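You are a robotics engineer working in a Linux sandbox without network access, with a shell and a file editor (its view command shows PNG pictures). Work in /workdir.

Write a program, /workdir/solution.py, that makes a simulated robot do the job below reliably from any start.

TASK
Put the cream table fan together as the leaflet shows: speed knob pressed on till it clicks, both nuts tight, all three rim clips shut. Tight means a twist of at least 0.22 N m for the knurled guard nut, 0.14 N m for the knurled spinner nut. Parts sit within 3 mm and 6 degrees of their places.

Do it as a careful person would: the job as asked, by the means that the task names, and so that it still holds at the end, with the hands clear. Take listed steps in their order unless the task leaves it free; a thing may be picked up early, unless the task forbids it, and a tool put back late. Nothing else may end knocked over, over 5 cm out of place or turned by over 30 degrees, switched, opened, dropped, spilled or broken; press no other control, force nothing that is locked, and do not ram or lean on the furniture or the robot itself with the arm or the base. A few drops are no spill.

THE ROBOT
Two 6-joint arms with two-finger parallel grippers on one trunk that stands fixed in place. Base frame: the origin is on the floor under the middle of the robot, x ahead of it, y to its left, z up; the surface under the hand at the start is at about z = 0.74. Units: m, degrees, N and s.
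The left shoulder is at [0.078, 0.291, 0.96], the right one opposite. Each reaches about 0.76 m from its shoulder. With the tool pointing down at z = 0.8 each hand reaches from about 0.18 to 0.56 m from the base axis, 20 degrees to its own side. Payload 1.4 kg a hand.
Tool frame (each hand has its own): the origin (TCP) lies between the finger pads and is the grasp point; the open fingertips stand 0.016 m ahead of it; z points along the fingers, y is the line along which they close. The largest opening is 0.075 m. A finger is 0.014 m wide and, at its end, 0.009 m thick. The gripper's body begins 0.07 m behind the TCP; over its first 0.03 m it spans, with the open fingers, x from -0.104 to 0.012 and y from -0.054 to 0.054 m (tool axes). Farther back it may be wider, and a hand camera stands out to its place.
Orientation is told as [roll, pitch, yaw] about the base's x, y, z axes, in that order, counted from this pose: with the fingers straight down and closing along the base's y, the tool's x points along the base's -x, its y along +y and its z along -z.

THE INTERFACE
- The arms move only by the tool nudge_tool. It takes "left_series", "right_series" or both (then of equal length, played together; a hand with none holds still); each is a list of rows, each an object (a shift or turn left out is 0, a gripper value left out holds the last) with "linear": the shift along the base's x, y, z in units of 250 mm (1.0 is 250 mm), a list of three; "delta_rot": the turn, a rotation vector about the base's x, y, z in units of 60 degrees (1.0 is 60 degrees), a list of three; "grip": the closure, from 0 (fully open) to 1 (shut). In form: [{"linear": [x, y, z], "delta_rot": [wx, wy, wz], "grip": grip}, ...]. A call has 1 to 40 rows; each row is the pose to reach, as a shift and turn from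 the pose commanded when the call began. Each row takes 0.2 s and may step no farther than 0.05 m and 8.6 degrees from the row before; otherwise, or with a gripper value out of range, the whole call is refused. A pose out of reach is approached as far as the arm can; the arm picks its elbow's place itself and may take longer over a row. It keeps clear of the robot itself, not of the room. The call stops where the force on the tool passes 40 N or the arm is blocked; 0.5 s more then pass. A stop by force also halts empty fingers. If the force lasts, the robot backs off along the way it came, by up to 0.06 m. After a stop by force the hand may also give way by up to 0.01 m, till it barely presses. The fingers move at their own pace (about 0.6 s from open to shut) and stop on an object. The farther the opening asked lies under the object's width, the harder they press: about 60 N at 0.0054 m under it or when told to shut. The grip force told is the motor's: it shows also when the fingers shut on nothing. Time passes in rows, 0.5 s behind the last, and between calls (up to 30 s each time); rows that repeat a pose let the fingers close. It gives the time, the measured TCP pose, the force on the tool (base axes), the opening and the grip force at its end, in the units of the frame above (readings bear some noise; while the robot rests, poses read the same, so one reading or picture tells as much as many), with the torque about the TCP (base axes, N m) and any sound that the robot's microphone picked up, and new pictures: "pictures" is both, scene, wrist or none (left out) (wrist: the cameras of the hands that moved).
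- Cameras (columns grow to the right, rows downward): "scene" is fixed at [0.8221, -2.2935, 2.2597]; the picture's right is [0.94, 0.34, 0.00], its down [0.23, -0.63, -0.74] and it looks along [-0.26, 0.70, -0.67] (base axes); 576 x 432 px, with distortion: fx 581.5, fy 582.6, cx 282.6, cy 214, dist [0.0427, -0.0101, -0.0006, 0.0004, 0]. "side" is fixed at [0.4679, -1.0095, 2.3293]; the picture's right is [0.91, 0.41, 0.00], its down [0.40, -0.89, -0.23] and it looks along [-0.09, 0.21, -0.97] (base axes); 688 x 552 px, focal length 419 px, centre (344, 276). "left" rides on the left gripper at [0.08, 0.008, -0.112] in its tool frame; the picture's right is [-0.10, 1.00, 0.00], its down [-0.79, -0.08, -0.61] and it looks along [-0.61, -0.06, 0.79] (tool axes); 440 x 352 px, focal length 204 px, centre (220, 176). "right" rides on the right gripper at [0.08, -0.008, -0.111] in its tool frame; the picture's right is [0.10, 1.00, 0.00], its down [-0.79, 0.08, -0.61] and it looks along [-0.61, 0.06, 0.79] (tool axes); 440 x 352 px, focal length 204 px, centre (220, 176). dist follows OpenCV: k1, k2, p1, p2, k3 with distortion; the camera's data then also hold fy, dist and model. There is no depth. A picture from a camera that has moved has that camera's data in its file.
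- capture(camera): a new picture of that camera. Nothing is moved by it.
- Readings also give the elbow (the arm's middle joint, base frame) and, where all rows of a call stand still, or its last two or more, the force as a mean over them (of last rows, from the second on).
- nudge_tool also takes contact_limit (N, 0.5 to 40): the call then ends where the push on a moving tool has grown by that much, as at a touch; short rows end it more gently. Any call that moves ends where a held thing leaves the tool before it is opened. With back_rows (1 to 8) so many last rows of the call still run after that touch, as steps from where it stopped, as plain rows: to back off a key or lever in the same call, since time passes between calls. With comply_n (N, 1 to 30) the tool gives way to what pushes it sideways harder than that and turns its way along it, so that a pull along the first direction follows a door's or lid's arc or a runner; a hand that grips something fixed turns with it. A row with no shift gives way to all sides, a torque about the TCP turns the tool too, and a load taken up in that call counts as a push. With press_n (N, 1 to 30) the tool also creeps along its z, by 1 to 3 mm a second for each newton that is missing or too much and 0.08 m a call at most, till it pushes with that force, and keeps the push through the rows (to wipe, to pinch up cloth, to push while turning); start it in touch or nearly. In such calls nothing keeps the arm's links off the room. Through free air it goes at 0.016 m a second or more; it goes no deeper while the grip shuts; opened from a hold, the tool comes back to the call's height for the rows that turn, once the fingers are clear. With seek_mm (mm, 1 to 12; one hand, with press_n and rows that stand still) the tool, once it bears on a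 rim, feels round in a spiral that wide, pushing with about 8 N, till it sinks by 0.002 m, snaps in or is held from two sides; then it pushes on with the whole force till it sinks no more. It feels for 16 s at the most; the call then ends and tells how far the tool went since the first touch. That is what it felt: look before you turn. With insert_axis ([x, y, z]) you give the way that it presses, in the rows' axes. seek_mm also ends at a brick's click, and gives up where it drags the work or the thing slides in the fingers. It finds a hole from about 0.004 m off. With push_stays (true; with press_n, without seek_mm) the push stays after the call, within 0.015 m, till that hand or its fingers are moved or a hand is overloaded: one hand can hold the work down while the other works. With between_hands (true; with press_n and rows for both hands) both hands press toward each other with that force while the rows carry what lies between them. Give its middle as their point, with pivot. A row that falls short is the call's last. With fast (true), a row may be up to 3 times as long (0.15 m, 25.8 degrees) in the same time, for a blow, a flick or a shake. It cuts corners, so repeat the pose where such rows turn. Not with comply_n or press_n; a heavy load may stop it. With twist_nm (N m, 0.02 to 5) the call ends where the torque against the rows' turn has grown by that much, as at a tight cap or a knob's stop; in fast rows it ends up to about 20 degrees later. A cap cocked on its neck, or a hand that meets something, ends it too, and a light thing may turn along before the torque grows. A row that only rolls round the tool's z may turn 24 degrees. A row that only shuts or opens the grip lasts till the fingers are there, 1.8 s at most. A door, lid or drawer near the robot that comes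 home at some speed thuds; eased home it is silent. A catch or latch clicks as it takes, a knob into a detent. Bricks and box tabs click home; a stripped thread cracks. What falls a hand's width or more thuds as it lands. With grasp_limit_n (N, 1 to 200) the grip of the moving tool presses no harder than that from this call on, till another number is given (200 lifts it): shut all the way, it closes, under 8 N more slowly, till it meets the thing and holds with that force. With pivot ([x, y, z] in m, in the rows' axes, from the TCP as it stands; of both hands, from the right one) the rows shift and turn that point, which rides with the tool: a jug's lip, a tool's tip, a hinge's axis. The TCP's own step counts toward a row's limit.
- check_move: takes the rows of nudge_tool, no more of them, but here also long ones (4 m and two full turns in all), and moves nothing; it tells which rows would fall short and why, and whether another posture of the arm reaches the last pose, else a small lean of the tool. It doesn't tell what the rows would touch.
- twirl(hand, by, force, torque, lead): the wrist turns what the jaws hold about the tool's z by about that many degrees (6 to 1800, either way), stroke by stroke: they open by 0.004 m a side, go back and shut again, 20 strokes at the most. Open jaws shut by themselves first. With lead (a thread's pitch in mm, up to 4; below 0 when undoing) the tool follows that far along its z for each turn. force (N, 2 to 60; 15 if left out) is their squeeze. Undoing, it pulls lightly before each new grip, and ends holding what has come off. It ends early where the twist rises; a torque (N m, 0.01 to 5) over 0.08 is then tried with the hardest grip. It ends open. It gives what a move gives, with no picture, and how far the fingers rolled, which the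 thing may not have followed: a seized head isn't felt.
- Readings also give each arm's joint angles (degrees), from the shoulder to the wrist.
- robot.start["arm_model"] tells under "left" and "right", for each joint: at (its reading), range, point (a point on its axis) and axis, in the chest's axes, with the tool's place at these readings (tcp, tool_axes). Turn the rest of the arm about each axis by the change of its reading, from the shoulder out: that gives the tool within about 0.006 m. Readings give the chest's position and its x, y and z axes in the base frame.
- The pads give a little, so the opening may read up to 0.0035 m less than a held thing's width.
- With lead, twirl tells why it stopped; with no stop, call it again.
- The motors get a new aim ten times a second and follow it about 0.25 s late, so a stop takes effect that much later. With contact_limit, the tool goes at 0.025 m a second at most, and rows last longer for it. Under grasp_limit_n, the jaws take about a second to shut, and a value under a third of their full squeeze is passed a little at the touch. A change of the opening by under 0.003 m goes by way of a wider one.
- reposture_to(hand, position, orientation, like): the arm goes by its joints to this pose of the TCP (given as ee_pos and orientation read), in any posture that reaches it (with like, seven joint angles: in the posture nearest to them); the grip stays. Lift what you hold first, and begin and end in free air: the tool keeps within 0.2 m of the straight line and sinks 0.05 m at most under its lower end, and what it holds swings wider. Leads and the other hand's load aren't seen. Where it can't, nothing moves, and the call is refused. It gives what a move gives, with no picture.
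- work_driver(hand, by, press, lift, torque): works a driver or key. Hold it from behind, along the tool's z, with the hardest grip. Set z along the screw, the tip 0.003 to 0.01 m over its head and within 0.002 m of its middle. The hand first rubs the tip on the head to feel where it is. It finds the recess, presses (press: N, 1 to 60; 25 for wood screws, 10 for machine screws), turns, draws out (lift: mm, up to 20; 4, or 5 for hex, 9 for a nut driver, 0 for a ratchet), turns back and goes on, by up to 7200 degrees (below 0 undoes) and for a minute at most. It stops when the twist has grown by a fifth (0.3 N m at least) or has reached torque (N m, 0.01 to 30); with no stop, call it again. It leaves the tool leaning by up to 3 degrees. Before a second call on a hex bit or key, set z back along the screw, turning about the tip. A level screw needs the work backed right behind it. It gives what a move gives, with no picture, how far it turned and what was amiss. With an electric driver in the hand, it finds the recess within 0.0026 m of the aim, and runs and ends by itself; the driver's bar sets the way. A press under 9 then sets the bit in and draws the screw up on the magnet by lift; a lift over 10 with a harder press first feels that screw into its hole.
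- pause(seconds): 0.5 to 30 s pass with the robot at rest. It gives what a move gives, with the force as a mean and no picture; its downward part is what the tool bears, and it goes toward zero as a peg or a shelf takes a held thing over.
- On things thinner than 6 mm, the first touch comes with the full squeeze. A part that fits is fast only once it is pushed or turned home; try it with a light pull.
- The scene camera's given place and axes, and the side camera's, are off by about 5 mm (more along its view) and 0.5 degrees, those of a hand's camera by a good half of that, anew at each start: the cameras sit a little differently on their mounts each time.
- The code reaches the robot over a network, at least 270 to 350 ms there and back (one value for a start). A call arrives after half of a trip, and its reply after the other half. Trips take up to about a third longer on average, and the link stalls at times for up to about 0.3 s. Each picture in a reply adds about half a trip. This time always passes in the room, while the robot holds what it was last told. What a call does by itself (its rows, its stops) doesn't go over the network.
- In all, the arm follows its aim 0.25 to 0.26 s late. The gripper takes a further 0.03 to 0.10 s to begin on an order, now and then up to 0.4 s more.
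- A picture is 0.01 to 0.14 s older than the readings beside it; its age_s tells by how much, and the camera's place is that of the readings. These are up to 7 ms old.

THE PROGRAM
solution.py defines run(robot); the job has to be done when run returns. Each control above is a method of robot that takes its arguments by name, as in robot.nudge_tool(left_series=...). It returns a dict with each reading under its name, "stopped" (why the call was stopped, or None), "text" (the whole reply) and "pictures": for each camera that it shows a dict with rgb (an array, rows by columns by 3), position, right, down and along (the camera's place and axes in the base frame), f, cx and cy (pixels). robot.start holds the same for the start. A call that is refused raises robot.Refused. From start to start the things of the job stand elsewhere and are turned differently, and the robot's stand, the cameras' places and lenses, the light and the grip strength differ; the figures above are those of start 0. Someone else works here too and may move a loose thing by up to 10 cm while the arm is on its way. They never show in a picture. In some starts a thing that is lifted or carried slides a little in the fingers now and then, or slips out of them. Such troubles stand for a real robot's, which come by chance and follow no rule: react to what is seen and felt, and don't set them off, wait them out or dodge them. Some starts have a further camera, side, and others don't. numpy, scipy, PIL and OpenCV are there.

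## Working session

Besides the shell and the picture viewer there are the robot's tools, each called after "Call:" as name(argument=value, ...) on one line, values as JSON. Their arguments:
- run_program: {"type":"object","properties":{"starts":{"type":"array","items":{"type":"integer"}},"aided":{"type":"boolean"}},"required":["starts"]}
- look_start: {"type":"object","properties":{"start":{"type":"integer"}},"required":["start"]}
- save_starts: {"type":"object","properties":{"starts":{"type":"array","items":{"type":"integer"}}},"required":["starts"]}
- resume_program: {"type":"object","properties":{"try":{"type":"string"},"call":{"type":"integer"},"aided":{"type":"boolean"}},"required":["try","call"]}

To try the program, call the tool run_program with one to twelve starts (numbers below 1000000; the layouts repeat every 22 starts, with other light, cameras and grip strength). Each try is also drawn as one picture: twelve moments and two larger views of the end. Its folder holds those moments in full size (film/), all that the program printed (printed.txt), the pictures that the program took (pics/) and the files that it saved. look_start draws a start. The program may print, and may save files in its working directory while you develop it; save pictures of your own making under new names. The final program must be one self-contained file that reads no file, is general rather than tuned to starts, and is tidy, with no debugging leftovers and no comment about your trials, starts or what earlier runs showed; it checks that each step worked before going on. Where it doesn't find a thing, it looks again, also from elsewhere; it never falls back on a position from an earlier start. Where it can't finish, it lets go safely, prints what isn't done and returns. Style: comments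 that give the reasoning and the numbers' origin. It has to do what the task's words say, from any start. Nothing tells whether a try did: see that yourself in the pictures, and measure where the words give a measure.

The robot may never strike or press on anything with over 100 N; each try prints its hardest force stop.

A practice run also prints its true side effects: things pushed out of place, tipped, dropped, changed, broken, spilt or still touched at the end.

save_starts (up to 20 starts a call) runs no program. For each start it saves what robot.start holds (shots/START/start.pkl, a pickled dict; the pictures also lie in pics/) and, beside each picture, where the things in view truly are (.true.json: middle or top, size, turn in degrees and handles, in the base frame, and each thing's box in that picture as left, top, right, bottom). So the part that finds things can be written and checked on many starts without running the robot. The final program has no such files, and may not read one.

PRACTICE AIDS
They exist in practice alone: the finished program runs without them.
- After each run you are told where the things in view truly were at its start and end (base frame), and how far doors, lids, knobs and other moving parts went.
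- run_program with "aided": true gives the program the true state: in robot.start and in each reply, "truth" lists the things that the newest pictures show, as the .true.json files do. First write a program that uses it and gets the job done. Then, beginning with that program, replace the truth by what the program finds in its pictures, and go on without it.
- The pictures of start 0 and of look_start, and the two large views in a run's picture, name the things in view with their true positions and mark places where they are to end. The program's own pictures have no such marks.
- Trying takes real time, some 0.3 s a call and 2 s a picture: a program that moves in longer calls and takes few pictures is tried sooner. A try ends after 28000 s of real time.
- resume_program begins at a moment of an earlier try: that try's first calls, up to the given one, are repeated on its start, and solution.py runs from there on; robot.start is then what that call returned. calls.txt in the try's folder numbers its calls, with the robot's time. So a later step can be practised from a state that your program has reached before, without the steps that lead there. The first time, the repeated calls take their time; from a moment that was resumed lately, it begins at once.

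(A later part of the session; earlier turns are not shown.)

```bash
cd /workdir; head -c 29000 src/i_build.py
```

```text
# ---------------------------------------------------------------- putting the fan together

# Where each part's foot belongs, in the fan's frame.
KNOB_SEAT, REAR_SEAT, NUT_SEAT = STEM + 0.001 * UP, FACE * UP, 0.1507 * UP
PROPELLER_SEAT, SPINNER_SEAT, FRONT_SEAT = 0.169 * UP, 0.1945 * UP, 0.181 * UP
PROPELLER_CLEAR = SHAFT_TOP - PROPELLER_SEAT[2] + 0.016
# A clip is pushed by this point inside the shut fingertips, on an arc of this radius about its hinge.
KNUCKLE, ARC = np.array([0.0, 0.0, 0.010]), 0.0185


class Fitter(Carrier):
    """The leaflet's steps. Each may be run again after a failure, from wherever its part then is."""

    sag = 0.0   # by which the hand hung under its command, with the part that it last brought

    def seat_ease(self, part, seat, lift):
        """Each arm's ease at a seat. Leaning by over 40 degrees, a hand neither sees nor holds its part well."""
        cost = self.holds[part].cost
        return {arm: self.ease_at(arm, part, (self.fan.at(seat), self.fan.pose[1]), lift) - 24 * np.maximum(cost - 0.12, 0)
                for arm in self.arms}

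    def both_views(self, arm, watched):
        return [self.look(arm)] + ([self.look(self.other(arm))] if watched else [])

    def offset(self, part, seat):
        """How far a part is beside and above its seat."""
        off = relative(self.fan.pose, part.pose)[0] - seat
        return norm(off[:2]), off[2]

    def over(self, part, seat, height):
        """The tool pose that has the held part so high over its seat, which is a pose in the fan's frame."""
        return self.hand_for(part, raised(compose(self.fan.pose, seat), height))

    def bring(self, arm, seat, clear, gap):
        """Carry the held part over its seat at a clear height, and let it hang `gap` over the seat, true to the
        fan as both hands' cameras see the two. Returns whether the other hand found a place to watch from."""
        part = self.held(arm)
        self.travel(arm, self.over(part, seat, clear))
        target = self.fan.at(seat[0]) + gap * UP
        own = unit((target - self.camera(arm, *arm.pose())[0]) * [1, 1, 0])
        # Seen from the side, and 35 degrees from above, which also shows what is inside the guard.
        watched = self.watch(self.other(arm), target, lambda sight: -np.abs(sight @ own) - np.abs(sight[:, 2] + 0.57),
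                             through=[part, self.fan, self.rear])
        self.align(arm, seat, clear, watched, 0.002)
        self.line(arm, *self.over(part, seat, gap + 0.003), lead=self.lag(arm), step=0.008)
        self.align(arm, seat, gap, watched, 0.0007)
        return watched

    def align(self, arm, seat, height, watched, within):
        """Look and correct till the held part hangs plumb over its seat."""
        part = self.held(arm)
        for _ in range(4):
            self.sag = max(self.lag(arm)[0][2], 0.0)
            views = self.both_views(arm, watched)
            self.track_fan(views)
            self.track_load(arm, views)
            beside = self.offset(part, seat[0])[0]
            self.settle(arm, *self.over(part, seat, height), within=within)
            if beside < 2 * within:
                return

    def lower(self, arm, seat, entry, push):
        """Let the held part down on its seat, which it meets at the height `entry`, and push (N).

        Returns how high over the seat the hand has it then."""
        part = self.held(arm)
        self.settle(arm, *self.over(part, seat, entry + 0.0015), tries=3)
        # From here on the fan guides the part, and correcting would only shove the fan.
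        lead, slack = self.lag(arm, push), self.lag(arm)
        if entry > 0.008:
            self.line(arm, *self.over(part, seat, entry - 0.006), lead=slack, step=0.002)
            if self.offset(part, seat[0])[1] > entry - 0.002:
                self.feel_in(arm, self.over(part, seat, entry - 0.006), slack)
            if self.offset(part, seat[0])[1] > entry - 0.002:
                return self.offset(part, seat[0])[1]
        self.line(arm, *self.over(part, seat, 0), lead=lead, step=0.003)
        return self.offset(part, seat[0])[1]

    def feel_in(self, arm, pose, lead):
        """Circle a part that bears on a rim. The joints' friction swallows the first 3 mm of the circles."""
        share = np.linspace(0, 1, 40)
        radius = 0.0055 * np.minimum(np.minimum(4 * share, 0.5 + 0.6 * share), 8 * (1 - share))
        self.trace(arm, pose[0] + radius[:, None] * heading(900 * share), np.array([pose[1]] * 40), lead=lead, step=0.003)

    def lift_off(self, arm, seat, height):
        """Raise the held part from the fan, with pulls too light to lift the fan; returns whether it came."""
        part = self.held(arm)
        while self.offset(part, seat[0])[1] < height - 0.003:
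            before = self.offset(part, seat[0])[1]
            self.line(arm, arm.pose()[0] + (0.01 + self.sag) * UP, step=0.004)
            if self.offset(part, seat[0])[1] < before + 0.0035:
                return False
        return True

    def leave(self, arm, width=None):
        """Let go of a part on the fan."""
        part = self.held(arm)
        self.let_go(arm, width or self.holds[part].opening)
        part.on_fan = relative(self.fan.pose, part.pose)

    def seated(self, part, seat, views, proud=0.0):
        """Whether pictures show a part on its seat, or at most `proud` over it: well within 3 mm and 6 degrees."""
        self.track_fan(views)
        if not self.refit(part, views, [0.001, 0.001, 0.002, 2, 2, 3], FAR[2:]):
            return False
        beside, above = self.offset(part, seat)
        return beside < 0.0025 and above < proud + 0.0022 and part.tilt < 4

    def put_on(self, part, place, period, clear, entry, proud=0.0):
        """Fetch a part and lower it on its place, which it meets at the height `entry`. It may stay `proud` over it."""
        plan = self.fetch(part, self.seat_ease(part, place, clear), period)
        arm, seat = plan.arm, (place, spin(plan.turned))
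        watched = self.bring(arm, seat, clear, entry + 0.004)
        for _ in range(3):
            if self.lower(arm, seat, entry, 1.5) < proud + 0.003 or not self.lift_off(arm, seat, entry + 0.005):
                break
            self.align(arm, seat, entry + 0.004, watched, 0.0005)
        else:
            raise Trouble(f"the {part.name} does not go on")
        self.leave(arm)
        self.draw_back(arm)
        if not self.seated(part, place, self.both_views(arm, watched), proud):
            raise Trouble(f"the {part.name} does not sit on its place")

    # ------------------------------------------------------------ knob

    def fit_knob(self):
        """Hang the knob on its stem, then press it home with the fingertips: held, it would be tilted and jam."""
        knob, top = self.knob, self.knob.height * UP
        if not (knob.on_fan and self.offset(knob, KNOB_SEAT)[1] < 0.006):
            self.sounds = ""
            self.put_on(knob, KNOB_SEAT, None, 0.03, STEM_TOP - KNOB_SEAT[2], 0.003)
        ways = []
        for arm in self.arms:
            R, ease = self.touches(arm, knob, knob.at(top))
            R, ease = R[ease > 0], ease[ease > 0]
            # The less the wrist has to be strained, the surer is the push's direction.
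            strain = norm(arm.strain(arm.solve(knob.at(top) - lowest_tip(R), R)))
            ways += [(mark, arm, axes) for mark, axes in zip(np.minimum(ease, 0.6) - 40 * strain, R)]
        if not ways:
            raise Trouble("no hand reaches the speed knob")
        _, arm, R = max(ways, key=lambda way: way[0])
        clicked = lambda: "snap" in self.sounds or "click" in self.sounds
        if not clicked():
            self.touch(arm, R, knob, top, 0.001, self.track_fan)
            for push in (5, 10, 15, 20, 25, 30):
                if clicked() or self.lean_on(arm, push)["stopped"]:
                    break
            self.lean_on(arm)
            self.line(arm, arm.pose()[0] + 0.025 * UP, R, step=0.008)
            self.seated(knob, KNOB_SEAT, [self.look(arm)])
        if not clicked():
            raise Trouble("the speed knob does not click")

    # ------------------------------------------------------------ rear guard and propeller

    def fit_rear_guard(self):
        if not self.rear.on_fan:
            self.look_ahead()
        self.put_on(self.rear, REAR_SEAT, 180, SHAFT_TOP - FACE + 0.015, BOSS_TOP - FACE)

    def later(self, question):
        """Answer a question about the time when the rear guard will be on the fan."""
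        pose, self.rear.pose = self.rear.pose, (self.fan.at(REAR_SEAT), self.fan.pose[1])
        answer = question()
        self.rear.pose = pose
        return answer

    def shift_nut(self, nut, hubs=None):
        """Move a nut to where it is better to be had, and off the way that the propeller's hub will take."""
        ends = self.later(lambda: self.stroke_ease(nut, NUT_SEAT if nut is self.nut else SPINNER_SEAT)[1])

        def worth(pose):
            if hubs is not None and self.in_swath(nut, pose[0], hubs):
                return -1.0
            return self.later(lambda: self.plan(nut, pose, ends, None).mark)

        return self.relay(nut, worth, ablest(ends))

    def propeller_marks(self):
        """The mark of carrying the propeller to the fan, and a function that gives such a mark for any spot."""
        part = self.propeller
        ends = self.later(lambda: self.seat_ease(part, PROPELLER_SEAT, PROPELLER_CLEAR))

        def worth(spot):
            # It may come to lie turned a little. Of spots that are out of reach, the nearer are better.
            starts = {arm: self.later(lambda: self.ease_at(arm, part, (spot, part.pose[1]))) for arm in self.arms}
            mark = min(best_of(self.pairing(arm, part, np.roll(at_start, turned, 1), ends[arm], None)
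                               for arm, at_start in starts.items()).mark for turned in (-1, 0, 1))
            return mark - 4 * max(min(norm((spot - arm.shoulder)[:2]) for arm in self.arms) - 0.6, 0)

        return self.later(lambda: self.plan(part, part.pose, ends, None).mark), worth

    def draw_propeller_near(self):
        """The propeller mostly lies too far away to be gripped by its hub; a blade is nearer."""
        for _ in range(6):
            mark, worth = self.propeller_marks()
            drag = mark < Plan.GOOD and self.plan_drag(worth)
            if not drag:
                return
            if not drag.in_the_way:
                self.drag(drag)
            elif not self.shift_nut(drag.in_the_way[0], drag.hubs):
                return

    def look_ahead(self):
        """The mounted rear guard overhangs the bench: first move the parts to which it would bar the way."""
        for nut in (self.nut, self.spinner):
            if self.later(lambda: max(self.ease_at(arm, nut, nut.pose).max() for arm in self.arms)) < 0.3:
                self.shift_nut(nut)
        mark, worth = self.propeller_marks()
        if mark < Plan.GOOD:
            drag = self.later(lambda: self.plan_drag(worth))
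            if not drag or drag.mark < Plan.GOOD:
                self.draw_propeller_near()

    def fit_propeller(self):
        if self.propeller.p[2] < TABLE + 0.005:
            self.draw_propeller_near()
        self.put_on(self.propeller, PROPELLER_SEAT, None, PROPELLER_CLEAR, SHAFT_TOP - PROPELLER_SEAT[2])

    # ------------------------------------------------------------ nuts

    def fit_guard_nut(self):
        self.screw_on(self.nut, NUT_SEAT, BOSS_TOP, 0.22)

    def fit_spinner(self):
        self.screw_on(self.spinner, SPINNER_SEAT, SHAFT_TOP, 0.14)

    def stroke_ease(self, nut, place):
        """The longest stroke (degrees) that a hand makes with ease, and each arm's ease for grasps that begin it."""
        above, down = self.seat_ease(nut, place, SHAFT_TOP - place[2] + 0.012), self.seat_ease(nut, place, 0.012)
        for stroke in (100, 80, 60, 40):
            ends = {arm: np.min([above[arm]] + [np.roll(down[arm], k, 1) for k in range(stroke // 10 + 1)], 0) for arm in self.arms}
            if max(ease.max() for ease in ends.values()) > 0.4:
                break
        return stroke, ends

    def swing(self, arm, degrees, **options):
        """Turn the hand clockwise about the fan's shaft, which is how both threads tighten."""
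        p, R = arm.pose()
        turns = spin(np.linspace(0, -degrees, 30)[1:])
        return self.trace(arm, self.fan.p + turns @ (p - self.fan.p), turns @ R, **options)

    def start_nut(self, arm, seat, top, stroke, clear):
        """Set the held nut on its thread and turn it till a light pull shows that the thread has taken it."""
        nut, entry = self.held(arm), top - seat[0][2]
        for _ in range(4):
            self.bring(arm, seat, clear, entry + 0.004)
            self.settle(arm, *self.over(nut, seat, entry + 0.001), tries=3)
            self.line(arm, *self.over(nut, seat, entry - 0.004), lead=self.lag(arm, 2.0), step=0.002)
            self.park(self.other(arm))
            self.swing(arm, stroke, lead=(-0.003 * UP, np.eye(3)), swing=5, twist_nm=0.1)
            if not self.lift_off(arm, seat, clear):
                return self.lean_on(arm)
        raise Trouble(f"the thread does not take the {nut.name}")

    def regrip(self, arm, nut, row, azimuth, force, lead):
        """Swing the open hand back round a nut on the fan, and grip it there.

        The joints' friction is the same at each stroke: returns the lead that will make up for it next time."""
        centre = np.r_[self.fan.p[:2], nut.p[2]], np.eye(3)
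        now = bearing(arm.pose()[1][:, 1]) - 90
        p, R = compose(centre, pinch(np.linspace(azimuth - wrap(azimuth - now), azimuth, 30)[1:], LEANS[row], 0.0035))
        self.trace(arm, p, R, lead=lead)
        lead = self.lag(arm)
        self.settle(arm, p[-1], R[-1], within=0.0018, tries=3)
        self.grip(arm, 0, force)
        if not self.holds[nut].fills(arm.width):
            raise Trouble(f"the fingers did not get hold of the {nut.name}")
        return lead

    def measure_nut(self, arm, nut, place):
        """How high over its seat the hand's camera shows a nut on its thread."""
        views = [self.look(arm)]
        self.track_fan(views)
        self.place(nut, (np.r_[self.fan.p[:2], nut.p[2]], np.eye(3)))
        if not self.refit(nut, views, [0.0005, 0.0005, 0.002, 2, 2, 0]):
            nut.strayed, nut.on_fan = True, None
            raise Trouble(f"the {nut.name} is not on its thread")
        return self.offset(nut, place)[1]

    def screw_on(self, nut, place, top, tight):
        """Run a nut down its thread in strokes, and tighten it to well over `tight` (N m)."""
        clear, opening = SHAFT_TOP - place[2] + 0.012, self.holds[nut].width + 0.012
        stroke, ends = self.stroke_ease(nut, place)
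        if nut.on_fan:
            plan = best_of(self.pairing(arm, nut, ease, ease, 360) for arm, ease in ends.items())
            if not plan.mark:
                raise Trouble(f"no hand can turn the {nut.name}")
            arm, azimuth = plan.arm, self.fan.yaw + TURNS[plan.way]
            grasp = compose((np.r_[self.fan.p[:2], nut.p[2]], np.eye(3)), pinch(azimuth, LEANS[plan.row], 0.0035))
            self.send(arm, raised(grasp, clear - 0.01), opening)
            self.track_fan([self.look(arm)])
            self.line(arm, *grasp, step=0.01)
        else:
            plan = self.fetch(nut, ends, None)
            arm, azimuth = plan.arm, self.fan.yaw + TURNS[plan.way] + plan.turned
            self.start_nut(arm, (place, spin(plan.turned)), top, stroke, clear)
            self.leave(arm, opening)
        # Both threads have a pitch of 1.25 mm, so 10 mm of them take 8 turns.
        snug, lead, above = False, NO_LEAD, 0.0
        for count in range(int(11 * 360 / stroke)):
            if snug or count % 4 == 0:
                above = self.measure_nut(arm, nut, place)
            if snug and above < 0.0015:
                self.regrip(arm, nut, plan.row, azimuth, 50, lead)
                # Pushing down keeps the fan from turning along. Slow rows keep the stop from coming late.
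                self.lean_on(arm, 4.0)
                reply = self.swing(arm, min(stroke, 50), push=4.0, swing=1.5, twist_nm=1.6 * tight)
                self.let_go(arm, opening)
                if "torque" in (reply["stopped"] or ""):
                    self.measure_nut(arm, nut, place)
                    return self.draw_back(arm)
            else:
                lead = self.regrip(arm, nut, plan.row, azimuth, 20, lead)
                reply = self.swing(arm, stroke, lead=(-0.0005 * UP, np.eye(3)), swing=7 if above > 0.003 else 5, twist_nm=0.075)
                snug = "torque" in (reply["stopped"] or "")
                self.grip(arm, opening)
                self.place(nut, raised(nut.pose, -0.00125 * stroke / 360 * (not snug)))
        raise Trouble(f"the {nut.name} does not get tight")

    # ------------------------------------------------------------ front guard and clips

    def fit_front_guard(self):
        self.put_on(self.front, FRONT_SEAT, 120, SPINNER_SEAT[2] + self.spinner.height - FRONT_SEAT[2] + 0.012, 0.006)

    def clip_views(self, clips):
        """Pictures of clips, from above and as far as can be from outside: the propeller is then not behind them."""
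        views = []
        for arm in self.arms:
            self.park(self.other(arm))
            for clip in clips:
                outward = self.front.pose[1] @ heading(clip)
                if self.watch(arm, self.front.at(spin(clip) @ HINGE), lambda sight: -2 * np.abs(sight[:, 2] + 0.75) - sight @ outward,
                              through=[self.front, self.rear]):
                    views.append(self.look(arm))
        if not (views and self.refit(self.front, views, [0.003, 0.003, 0.001, 1, 1, 0], FAR[2:])):
            raise Trouble("the front guard is not to be seen on the fan")
        self.track_clips(views)
        # The guard sits on the rear one, so the fan is wherever the guard is; its base tells how it is turned.
        seen = self.front.pose
        guess = seen[0] - FRONT_SEAT, self.fan.pose[1]
        found = fit(self.fan.shape, views, guess, [0.001, 0.001, 0.001, 0, 0, 3], FAR[2:], self.covers(self.fan))
        self.place(self.fan, found.pose if found.support > SURE else guess)
        self.place(self.front, seen)
        return views

    def is_shut(self, clip, views):
        marks = tab_marks(views, self.front.pose, [clip], CLIP_ANGLES, self.blue_covers())[0]
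        return marks[1:].max() <= max(marks[0], 0)

    def turn_front(self, degrees):
        """Turn the front guard on the rim, by its cap."""
        guard, hold = self.front, self.holds[self.front]
        ends = self.seat_ease(guard, FRONT_SEAT, 0.025)
        plan = best_of(self.pairing(arm, guard, np.roll(ease, 1, 1), np.minimum(ease, np.roll(ease, 2, 1)), 360) for arm, ease in ends.items())
        if not plan.mark:
            raise Trouble("no hand can turn the front guard")
        arm = plan.arm
        grasp = lambda height: raised(compose((guard.p, self.fan.pose[1]), hold.pose(plan.row, plan.way - 1)), height)
        self.send(arm, grasp(0.025), hold.opening)
        self.line(arm, *grasp(0.005), step=0.01)
        self.settle(arm, *grasp(0), within=0.001, tries=4)
        self.grip(arm, 0, 20)
        self.swing(arm, -degrees, lead=self.lag(arm), swing=2)
        self.let_go(arm, hold.opening)
        self.place(guard, (guard.p, guard.pose[1] @ spin(degrees)))
        self.draw_back(arm)

    def square_front(self):
        """See that the front guard has a clip at the fan's back, as in the leaflet; returns the last pictures."""
        for _ in range(4):
            views = self.clip_views(CLIP_TURNS)
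            askew = wrap(self.front.yaw - self.fan.yaw, 120)
            if abs(askew) < 2.5:
                return views
            self.turn_front(-askew)
        raise Trouble("the front guard stays turned off its place")

    def on_arc(self, clip, R, angle, radius=ARC):
        """Where the TCP is when the fingertips stand at an angle from straight below a clip's hinge."""
        local = HINGE + radius * about([0, -1, 0], np.asarray(angle, float)) @ -UP
        return self.front.at(local @ spin(clip).T) - apply(R, KNUCKLE)

    def pusher(self, arm, clip):
        """The tool axes with which a hand best pushes a clip shut, and a mark for them."""
        azimuth, lean, roll = grid(self.facing(arm, self.front.p) + np.arange(-120, 121, 10.0), np.arange(0, 91, 10.0), np.arange(-90, 91, 45.0))
        R = tool(azimuth, lean, roll)
        dome = self.front.bodies[:-len(CLIP_TURNS)]
        obstacles = self.obstacles(arm, [self.front]) + [lambda points: self.front.distance(points, dome)]
        del obstacles[2]        # the other arm will have made room
        margin, room = np.full(len(R), 99.0), np.full(len(R), 1.0)
        for angle, radius in ((150, 0.045), (150, ARC), (90, ARC), (30, ARC), (60, 0.04)):
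            q = arm.solve(self.on_arc(clip, R, angle, radius), R)
            margin = np.minimum(margin, arm.margin(q))
            good = (margin > 5) & (room > 0.001)
            centres, radii = arm_balls(arm, q[good], 0)
            behind = np.r_[np.tile(FINGER_POINTS[:, 2], 2) < 0.004, np.ones(len(radii) - FINGER_COUNT, bool)]
            room[good] = np.minimum(room[good], clearance(obstacles, centres[:, behind], radii[behind]))
        inward = unit(-self.front.pose[1] @ heading(clip) - UP)
        marks = 2 + R[:, :, 2] @ inward + 60 * np.minimum(room, 0.012) + np.minimum(margin, 20) / 40 - 0.001 * np.abs(roll)
        marks *= (margin > 5) & (room > 0.001)
        return marks.max(), arm, R[marks.argmax()]

    def push_clip(self, clip, last):
        """Swing a clip down with the shut fingertips, to the angle `last`. It takes 1 to 2 N."""
        mark, arm, R = max((self.pusher(arm, clip) for arm in self.arms), key=lambda way: way[0])
        if not mark:
            raise Trouble("no hand reaches one of the clips")
        self.send(arm, (self.on_arc(clip, R, 150, 0.045), R), 0.0)
        self.line(arm, self.on_arc(clip, R, 150, 0.025), R, step=0.01)
        self.settle(arm, self.on_arc(clip, R, 150), R, within=0.001)
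        lead = self.lag(arm)
        for angles in np.array_split(np.linspace(150, last, 25)[1:], 4):
            self.trace(arm, self.on_arc(clip, R, angles), np.array([R] * len(angles)), lead=lead, step=0.003)
        self.line(arm, self.on_arc(clip, R, 60, 0.04), R, step=0.01)

    def shut_clips(self):
        for last in (25, 20, 15, 15):
            views = self.square_front()
            open_clips = [clip for clip in CLIP_TURNS if not self.is_shut(clip, views)]
            if not open_clips:
                return
            for k, clip in enumerate(open_clips):
                if k:   # a push may have turned the guard
                    self.clip_views([clip])
                self.push_clip(clip, last)
        raise Trouble("a clip stays open")

    # ------------------------------------------------------------ failures

    def clear_hands(self):
        """Put back what a hand still holds, or leave it on the fan if it is fast there, and park both."""
        for arm in self.arms:
            part = self.held(arm)
            if part and norm((part.p - self.fan.at(STEM if part is self.knob else UP))[:2]) < 0.01:
                place = relative(self.fan.pose, part.pose)
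                if not self.lift_off(arm, place, STEM_TOP + 0.01 - place[0][2] if part is self.knob else 0.225 - place[0][2]):
                    self.leave(arm)
                    self.draw_back(arm)
        for arm in sorted(self.arms, key=lambda arm: self.held(arm) is not None):
            if self.held(arm):
                self.set_down(arm, self.taken_from)
            elif 0.002 < arm.width and arm.gripping:
                self.let_go(arm, min(OPEN, arm.width + 0.02))
                self.draw_back(arm)
            self.park(arm)

    def persist(self, step, tries=5):
        """Do a step; after a failure clear the hands, find what has strayed, and do it again."""
        for attempt in range(tries):
            try:
                if attempt:
                    self.clear_hands()
                for thing in self.things:
                    if thing.strayed:
                        self.find_again(thing)
                return step()
            except Trouble as why:
                print(f"{step.__name__}: {why}")
                trouble = why
                if self.last_pick:
                    self.last_pick[0].shun(self.last_pick[1])
        raise trouble


def run(robot):
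    fitter = Fitter(robot)
    steps = [("the speed knob", fitter.fit_knob), ("the rear guard", fitter.fit_rear_guard),
             ("the guard nut", fitter.fit_guard_nut), ("the propeller", fitter.fit_propeller),
             ("the spinner nut", fitter.fit_spinner), ("the front guard", fitter.fit_front_guard),
             ("the rim clips", fitter.shut_clips)]
    try:
        fitter.take_stock()
        while steps:
            fitter.persist(steps[0][1])
            steps.pop(0)
        print("The fan is put together.")
    except Trouble as why:
        print(f"Giving up: {why}. Not done: {', '.join(name for name, _ in steps)}.")
    for _ in range(3):
        try:
            return fitter.clear_hands()
        except Trouble as why:
            print(f"Clearing the hands: {why}")
```

```bash
cd /workdir; cat src/f_plan.py; cat dev/trace.py
```

```text
# ---------------------------------------------------------------- finding free ways

CHEST = box([0.0, 0.0, 0.86], [0.16, 0.45, 0.05])   # the plate that the shoulders stand on
GAP = 0.015                                         # least room on free ways: the soft arm cuts corners by a centimetre
NEIGHBOURS = unit(np.delete(np.transpose(grid(*[(-1.0, 0.0, 1.0)] * 3)), 13, 0))


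class Cell(Body):
    """The robot among the things on the bench."""

    def __init__(self, robot):
        self.fan, self.knob, self.rear, self.nut = make_fan(), make_knob(), make_rear_guard(), make_guard_nut()
        self.propeller, self.spinner, self.front = make_propeller(), make_spinner(), make_front_guard()
        # The large ones first: where they stand, the small ones need not be sought.
        self.things = [self.fan, self.front, self.propeller, self.rear, self.nut, self.knob, self.spinner]
        super().__init__(robot)
        self.clutter = None     # tree of points on whatever else stands about
        self.mounts = {}        # camera's place on each hand, as it is read
        self.random = np.random.default_rng(0)
        for arm in self.arms:
            view = View(arm, robot.start["pictures"][arm.name], self.other(arm))
            self.mounts[arm.name] = relative(view.read_tool, view.read)

    def take(self, reply):
        super().take(reply)
        for thing in self.things:
            if thing.holder:
                thing.pose = compose(thing.holder.pose(), thing.in_hand)
        return reply

    def held(self, arm):
        return next((thing for thing in self.things if thing.holder is arm), None)

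    def load(self, arm):
        """Points of what a hand holds, in its tool's frame."""
        thing = self.held(arm)
        return np.zeros((0, 3)) if thing is None else thing.in_hand[0] + thing.outline @ thing.in_hand[1].T

    def other_arm(self, arm):
        """Distance function of the other arm, with a centimetre to spare for the roughness of its balls."""
        other = self.other(arm)
        centres, radii = arm_balls(other, other.joints(), other.width)
        few = np.r_[:FINGER_COUNT:7, FINGER_COUNT:len(radii)]
        centres, radii = centres[few], np.maximum(radii[few], 0.008) + 0.01
        return lambda points: (cdist(points.reshape(-1, 3), centres) - radii).min(1).reshape(points.shape[:-1])

    def obstacles(self, arm, but=()):
        """Distance functions of the bench, the trunk, the other arm and the things."""
        # A thing whose place is not known may stand anywhere on the bench.
        top = TABLE + max([0.0] + [thing.height for thing in self.things if thing.pose is None])
        found = [lambda points: points[..., 2] - top, CHEST, self.other_arm(arm)]
        found += [t.distance for t in self.things if t.pose is not None and t.holder is not arm and t not in but]
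        if self.clutter is not None:
            found.append(lambda points: np.minimum(self.clutter.query(points, distance_upper_bound=0.1)[0], 0.1) - 0.012)
        return found

    def room(self, arm, q, margin):
        """Least distance between all else and the arm with its load, at true joint angles q; -1 out of reach."""
        fine = arm.margin(q) > margin
        gap = np.full(fine.shape, -1.0)
        if fine.any():
            centres, radii = arm_balls(arm, q[fine], arm.width)
            p, R = arm.forward(q[fine])[:2]
            load = self.load(arm)
            gap[fine] = clearance(self.obstacles(arm), np.concatenate([centres, p[:, None] + load @ inverse(R)], 1),
                                  np.r_[radii, np.zeros(len(load))])
            if len(load):       # what is carried tilts by 35 degrees at most
                gap[fine] -= (R @ self.held(arm).in_hand[1])[:, 2, 2] < 0.82
        return gap

    def escape(self, arm, q, room, gap):
        """The shortest straight move of the tool that gains room up to a gap, and loses none on the way."""
        here = room(q[None])[0]
        if here >= gap:
            return q[None]
        p, R = arm.forward(q)[:2]
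        ways, lengths = np.r_[[-R[:, 2], unit(UP - R[:, 2])], NEIGHBOURS], np.arange(0.008, 0.081, 0.008)
        paths = arm.solve(p + ways[:, None] * lengths[:, None], R)
        rooms = room(paths)
        marks = np.minimum(rooms, gap) - 0.05 * lengths + 0.001 * ways[:, 2:]
        marks[np.minimum.accumulate(rooms, 1) < here - 0.0005] = -1
        way, end = np.unravel_index(marks.argmax(), marks.shape)
        return np.r_[q[None], paths[way, :end + 1]] if marks[way, end] > here else q[None]

    def waypoints(self, arm, start, goal, count):
        """Random joint angles round the straight way: half of them anywhere, half with the tool above that way."""
        q = start + self.random.uniform(0, 1, (count, 1)) * (goal - start)
        noise = self.random.uniform(0.2, 1, (count, 1)) * self.random.normal(size=(count, 6))
        p, R = arm.forward(q)[:2]
        above = arm.solve(p + 0.09 * noise[:, :3] + self.random.uniform(0, 0.2, (count, 1)) * UP, turn(0.3 * noise[:, 3:]) @ R)
        return np.where(np.isfinite(above) & (np.arange(count) % 2 == 0)[:, None], above, q + 0.6 * noise)

    def connect(self, arm, start, goal, room, gap, rounds):
        """A path that keeps a gap, found by growing trees from both ends till they see each other; or None."""
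        def leg(a, b):
            return np.linspace(a, b, 3 + int(np.abs(b - a).max() / 0.025))

        def free(a, b):
            return all((room(leg(a, b)[part]) > gap).all() for part in (slice(2, None, 5), slice(None)))

        def pruned(chain):
            """The chain without the waypoints that are not needed, and with the others drawn in."""
            kept = [0]
            while kept[-1] < len(chain) - 1:
                kept.append(next((k for k in range(len(chain) - 1, kept[-1] + 1, -1) if free(chain[kept[-1]], chain[k])), kept[-1] + 1))
            chain = [chain[k] for k in kept]
            for share in (0.5, 0.3, 0.15):
                for k in range(1, len(chain) - 1):
                    nearer = chain[k] + share * ((chain[k - 1] + chain[k + 1]) / 2 - chain[k])
                    if free(chain[k - 1], nearer) and free(nearer, chain[k + 1]):
                        chain[k] = nearer
            return chain

        def apart(chains, q):
            weights = [1, 1, 1, 0.5, 0.4, 0.3]      # the joints near the shoulder move the hand most
            return cdist(np.array([chain[-1] for chain in chains]) * weights, q * weights)

        if free(start, goal):
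            return leg(start, goal)
        trees = [[start]], [[goal]]                 # each branch is the chain of joint angles from its root
        for k in range(rounds):
            tree, facing = trees[k % 2], trees[1 - k % 2]
            targets = self.waypoints(arm, start, goal, 20)
            roots = [tree[i] for i in apart(tree, targets).argmin(0)]
            ends = np.array([root[-1] for root in roots])
            steps = (targets - ends) / np.abs(targets - ends).max(1, keepdims=True)
            shoots = ends[:, None] + steps[:, None] * np.arange(0.025, 0.4, 0.025)[:, None]
            lengths = np.cumprod(room(shoots) > gap + 0.001, 1).sum(1)
            fresh = [root + [shoot[n - 2]] for root, shoot, n in zip(roots, shoots, lengths) if n > 1]
            tree += fresh
            if not fresh:
                continue
            distances = apart(facing, np.array([chain[-1] for chain in fresh]))
            for j in np.argsort(distances.min(0))[:5]:
                partner = facing[distances[:, j].argmin()]
                if free(fresh[j][-1], partner[-1]):
                    chain = pruned(fresh[j] + partner[::-1])[::1 - 2 * (k % 2)]
                    return np.concatenate([leg(a, b) for a, b in zip(chain, chain[1:])])
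        return None

    def route(self, arm, goal):
        """Joint angles out into the free, through it (with a wide berth where there is room) and in to a goal; or None."""
        start = arm.joints()
        room = lambda q: self.room(arm, q, min(3.0, arm.margin(start) - 0.5))
        if room(goal[None])[0] < 0:
            return None
        for gap, rounds in ((0.035, 10), (GAP, 120)):
            first, last = self.escape(arm, start, room, gap), self.escape(arm, goal, room, gap)[::-1]
            least = min(gap, *room(np.array([first[-1], last[0]])))
            if least > gap - GAP:
                middle = self.connect(arm, first[-1], last[0], room, least - 0.002, rounds)
                if middle is not None:
                    return [first, middle, last]
        return None

    def go(self, arm, pose):
        """Go to a pose on a free path, if there is one; returns whether there was."""
        pieces = self.route(arm, arm.solve(*pose))
        for piece, step in zip(pieces or [], (0.02, 0.035, 0.02)):
            stopped = len(piece) > 1 and self.follow(arm, piece[1:], step=step)["stopped"]
            if stopped:
                raise Trouble(f"the {arm.name} hand was {stopped}")
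        return pieces is not None

    def travel(self, arm, pose):
        if not self.go(arm, pose):
            raise Trouble(f"the {arm.name} hand finds no free way to {np.round(pose[0], 3)}")

    def send(self, arm, pose, width):
        """Send an empty hand to work at a pose, with its fingers so far open and the other hand out of the way."""
        self.park(self.other(arm))
        if abs(arm.width - width) > 0.002:
            self.grip(arm, width, 30)
        self.travel(arm, pose)

    def park(self, arm):
        """Take a hand out of the way: high, beside its shoulder."""
        rest = np.array([0.26, 0.38 * arm.side, 1.03]), tool(15 * arm.side, 8)
        if norm(arm.pose()[0] - rest[0]) > 0.03:
            self.travel(arm, rest)

    def facing(self, arm, point):
        return float(bearing(point - arm.shoulder))

    def camera(self, arm, p, R):
        """Where the camera is when the tool is at p, R."""
        eye, axes = self.mounts[arm.name]
        return p + apply(R, eye + arm.errors[6:9]), R @ axes

    def watch(self, arm, target, liking, distances=(0.16, 0.2, 0.25, 0.31), through=()):
        """Bring a hand to where its camera has a point in plain sight; returns whether there was such a place.

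        liking: gives marks to the directions in which the camera would look.
        through: things that do not count as blocking the sight."""
        azimuth, lean, distance, roll = grid(self.facing(arm, target) + np.arange(-75, 76, 12.5),
                                             np.arange(-10, 71, 8.0), distances, [-25.0, 0.0, 25.0])
        R = tool(azimuth, lean, roll)
        eye, axes = self.camera(arm, np.zeros(3), R)
        sight = axes @ unit([0, -0.38, 1])      # the part of the picture that the gripper leaves free
        p = target - distance[:, None] * sight - eye
        q = arm.solve(p, R)
        good = self.room(arm, q, 8.0) > GAP + 0.005
        # The other arm goes on working, and needs room for that.
        good[good] = clearance([self.other_arm(arm)], *arm_balls(arm, q[good], arm.width)) > 0.04
        ray = target - sight[good, None] * (distance[good, None] * np.linspace(0.2, 0.85, 12))[..., None]
        good[good] = clearance(self.obstacles(arm, through)[2:], ray, 0.0) > 0.003
        marks = liking(sight) - 4 * distance - 0.002 * np.abs(roll) - 0.05 * norm(np.nan_to_num(q) - arm.joints())
        return any(self.go(arm, (p[k], R[k])) for k in [k for k in np.argsort(-marks) if good[k]][:3])


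# ======== development tracing (not part of the final program)
import pickle as _pickle, time as _time, traceback as _tb
NAMES={'fan':'cream table fan','speed knob':'speed knob','rear guard':'rear guard','guard nut':'knurled guard nut','propeller':'blue propeller','spinner nut':'knurled spinner nut','front guard':'front guard'}
np.set_printoptions(linewidth=220,suppress=True,precision=3)
def mm(v): return (np.asarray(v,float)*1000).round(1)
class T:
    out=None; depth=0; n=0; clock=0; truth={}; fresh=set(); frame=None; b=None; hook=None
def say(*a):
    print('%4d %5.0f '%(T.n,T.clock)+'  '*T.depth+' '.join(str(x) for x in a),file=T.out,flush=True)
def extra(r):
    return ' | '.join(l for l in r['text'].split('\n') if l.strip() and not l.startswith(('left_','right_','chest','clock','left joints','right joints','truth')))[:300]
class Rec:
    def __init__(s,robot,file):
        s.r=robot; s.Refused=robot.Refused; s.start=robot.start; s.f=file; T.n=-1; s.keep('start',{},s.start)
    def keep(s,name,kw,r):
        T.n+=1; T.clock=r.get('clock',T.clock)
        if s.f:
            d=dict(r); d['pictures']={c:{k:v for k,v in p.items() if k!='rgb'} for c,p in (r.get('pictures') or {}).items()}
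            _pickle.dump((name,kw,d),s.f); s.f.flush()
        t=r.get('truth') or []
        if isinstance(t,dict): t=t.get('things',[])
        T.fresh=(T.fresh if name=='capture' else set())|({x['name'] for x in t} if r.get('pictures') else set())
        for x in t: T.truth[x['name']]=x
        if name=='nudge_tool':
            e=extra(r); h='left' if 'left_series' in kw else 'right'
            if e or r['stopped']: say('!!',h,r['stopped'],'|',e,'F',r[h+'_wrist_force'],'T',r[h+'_torque'])
        if T.hook: T.hook()
    def __getattr__(s,name):
        def f(**kw):
            r=getattr(s.r,name)(**kw); s.keep(name,kw,r); return r
        return f
def raw_truth(t):
    x=T.truth.get(NAMES[t.name])
    if not x: return None
    c=np.array(x['centre'])
    if t.name=='fan': c=c+0.03*heading(x['yaw']+90)
    return np.r_[c[:2],x['foot_top_z'][0]],x['yaw']+(6 if t.name=='propeller' else 0),x['tilt']
def true_of(t):
    r=raw_truth(t)
    if r is None or T.frame is None: return None
    a,s=T.frame; return spin(a)@r[0]+s,r[1]+a,r[2]
def vs(t):
    if t.pose is None: return 'None'
    s='%s y%.1f t%.1f'%(mm(t.p),t.yaw,t.tilt); r=true_of(t)
    if r and NAMES[t.name] in T.fresh:
        s+=' err%s'%mm(t.p-r[0])+(' y%.1f'%wrap(t.yaw-r[1],t.period) if t.period else '')+' tt%s'%r[2]
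        f=T.b.fan
        if t is not f and NAMES['fan'] in T.truth and norm((t.p-f.p)[:2])<0.12 and (t.holder or t.on_fan):
            a,c=raw_truth(t),raw_truth(f); s+=' | on fan %s true %s y%.0f'%(mm(relative(f.pose,t.pose)[0]),mm(spin(-c[1])@(a[0]-c[0])),a[1]-c[1])
    return s
def brief(x):
    if isinstance(x,(Thing,Arm)): return x.name
    if isinstance(x,Plan): return 'Plan(%.2f %s row%d way%d turn%d)'%(x.mark,x.arm and x.arm.name,x.row,x.way,x.turned)
    if isinstance(x,Drag): return 'Drag(%.2f %s b%d %s)'%(x.mark,x.arm.name,x.blade,mm(x.hubs[-1]-x.hubs[0]))
    if isinstance(x,(float,np.floating)): return '%.4g'%x
    if isinstance(x,np.ndarray): return str(x) if x.size<4 else '.'
    if isinstance(x,View): return 'v'
    if isinstance(x,dict): return 'stopped' if x.get('stopped') else '{}'
    if isinstance(x,(tuple,list)): return '('+','.join(map(brief,x[:7]))+')'
    if callable(x): return 'f'
    return str(x)
def traced(name,enter=False,more=None):
    if not hasattr(Fitter,name): return
    f=getattr(Fitter,name)
    def g(s,*a,**k):
        head=name+'('+','.join(map(brief,a))+')'; t0=_time.process_time()
        if enter: say(head); T.depth+=1
        try: r=f(s,*a,**k)
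        except Trouble as e:
            T.depth-=enter; say('XX',name,e); raise
        T.depth-=enter; dt=_time.process_time()-t0
        if not enter or r is not None or more: say('=' if enter else head,'->',brief(r),more(s,r,*a) if more else '','cpu%.0f'%dt if dt>3 else '')
        return r
    g.__name__=name; setattr(Fitter,name,g)
for n in 'fit_knob fit_rear_guard fit_guard_nut fit_propeller fit_spinner fit_front_guard shut_clips clear_hands look_ahead fetch pick relay set_down drag find_again bring align lower feel_in lift_off put_on start_nut clip_views turn_front push_clip rescue touch shift_nut'.split(): traced(n,True)
for n in 'plan_drag watch settle seated is_shut measure_nut stroke_ease pusher'.split(): traced(n)
for n in 'confirm locate'.split(): traced(n,more=lambda s,r,t,*a:vs(t))
traced('refit',more=lambda s,r,t,*a:vs(t))
traced('track_fan',more=lambda s,r,*a:vs(s.fan))
traced('track_load',more=lambda s,r,arm,*a:vs(s.held(arm)))
traced('grip',more=lambda s,r,arm,*a:'w%s F%s'%(mm(arm.width),r[arm.name+'_grasp_force']))
traced('swing',more=lambda s,r,arm,*a:'T%s az%.0f'%(r[arm.name+'_torque'],bearing(arm.pose()[1][:,1])-90))
traced('track_clips',more=lambda s,r,*a:vs(s.front))
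traced('lean_on',more=lambda s,r,arm,*a:'p%s F%s'%(mm(arm.pose()[0]),r[arm.name+'_wrist_force']))
traced('go',more=lambda s,r,arm,pose:'off%s lag%s'%(mm(arm.pose()[0]-pose[0]),mm(arm.aim[0]-arm.read[0])))
def _stock(s,r):
    if T.truth:
        ts=[t for t in s.things if raw_truth(t)]; A=np.array([raw_truth(t)[0] for t in ts]); B=np.array([t.p for t in ts]); a,b=A-A.mean(0),B-B.mean(0)
        ang=np.degrees(np.arctan2(np.cross(a,b)[:,2].sum(),(a*b)[:,:2].sum())); T.frame=ang,B.mean(0)-spin(ang)@A.mean(0); T.fresh=set(NAMES.values())
        say('frame',ang.round(2),mm(T.frame[1]))
    for t in s.things: say(t.name,vs(t))
    return 'clutter %s'%(s.clutter.n if s.clutter else 0)
traced('take_stock',True,_stock)
_fit=fit
def dump(*x):
    if T.dump: _pickle.dump((T.n,)+x,T.dump); T.dump.flush()
def _state():
    b=T.b; ch=lambda c:(c.home,c.limits,c.points,c.axes,c.tcp,c.frame)
    return dict(things={t.name:(t.pose,t.holder and t.holder.name,t.in_hand,t.on_fan,t.strayed) for t in b.things},arms=[(ch(a.levelled),a.errors,a.q,a.trailing,a.read,a.width) for a in b.arms],
                truth=dict(T.truth),fresh=set(T.fresh),frame=T.frame,area=b.area)
def _views(views): return [{**{k:x for k,x in v.__dict__.items() if k in('q','trailing','width','read_tool','f','centre','read','p','R','n')},'hand':v.arm.name,'others':[o.astype('f4') for o in v.others]} for v in views]
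_look=Fitter.look
def _l(s,arm):
    v=_look(s,arm); v.n=T.n; return v
Fitter.look=_l
_locate=Fitter.locate
def _lo(s,thing,views,*a,**k):
    dump('locate',thing.name,_views(views),a,k,_state(),s.clutter and s.clutter.data.astype('f4')); T.quiet=True
    try: return _locate(s,thing,views,*a,**k)
    finally: T.quiet=False
Fitter.locate=_lo
T.dump=None; T.quiet=False
def fit(shape,views,guess,doubt,reaches,covers=(),axes=np.eye(3)):
    r=_fit(shape,views,guess,doubt,reaches,covers,axes); name=next((t.name for t in T.b.things if t.shape is shape),'head')
    if not T.quiet: dump('fit',name,_views(views),(guess,doubt,reaches,[c.astype('f4') for c in covers],axes),(r.pose,r.support),_state())
    say('  fit',name,len(views),'s%.2f'%r.support,mm(r.pose[0]-guess[0]),np.degrees(rotvec(r.pose[1]@guess[1].T)).round(1))
    return r
_init=Fitter.__init__
def _i(s,robot): T.b=s; _init(s,robot)
Fitter.__init__=_i
_run=run
def run(robot):
    T.out=open('trace.txt','w'); T.dump=open('dump.pkl','wb'); t0=_time.time()
    try: _run(Rec(robot,open('log.pkl','wb')))
    finally: print('calls',T.n,'clock',T.clock,'real %.0f cpu %.0f'%(_time.time()-t0,_time.process_time()))
```

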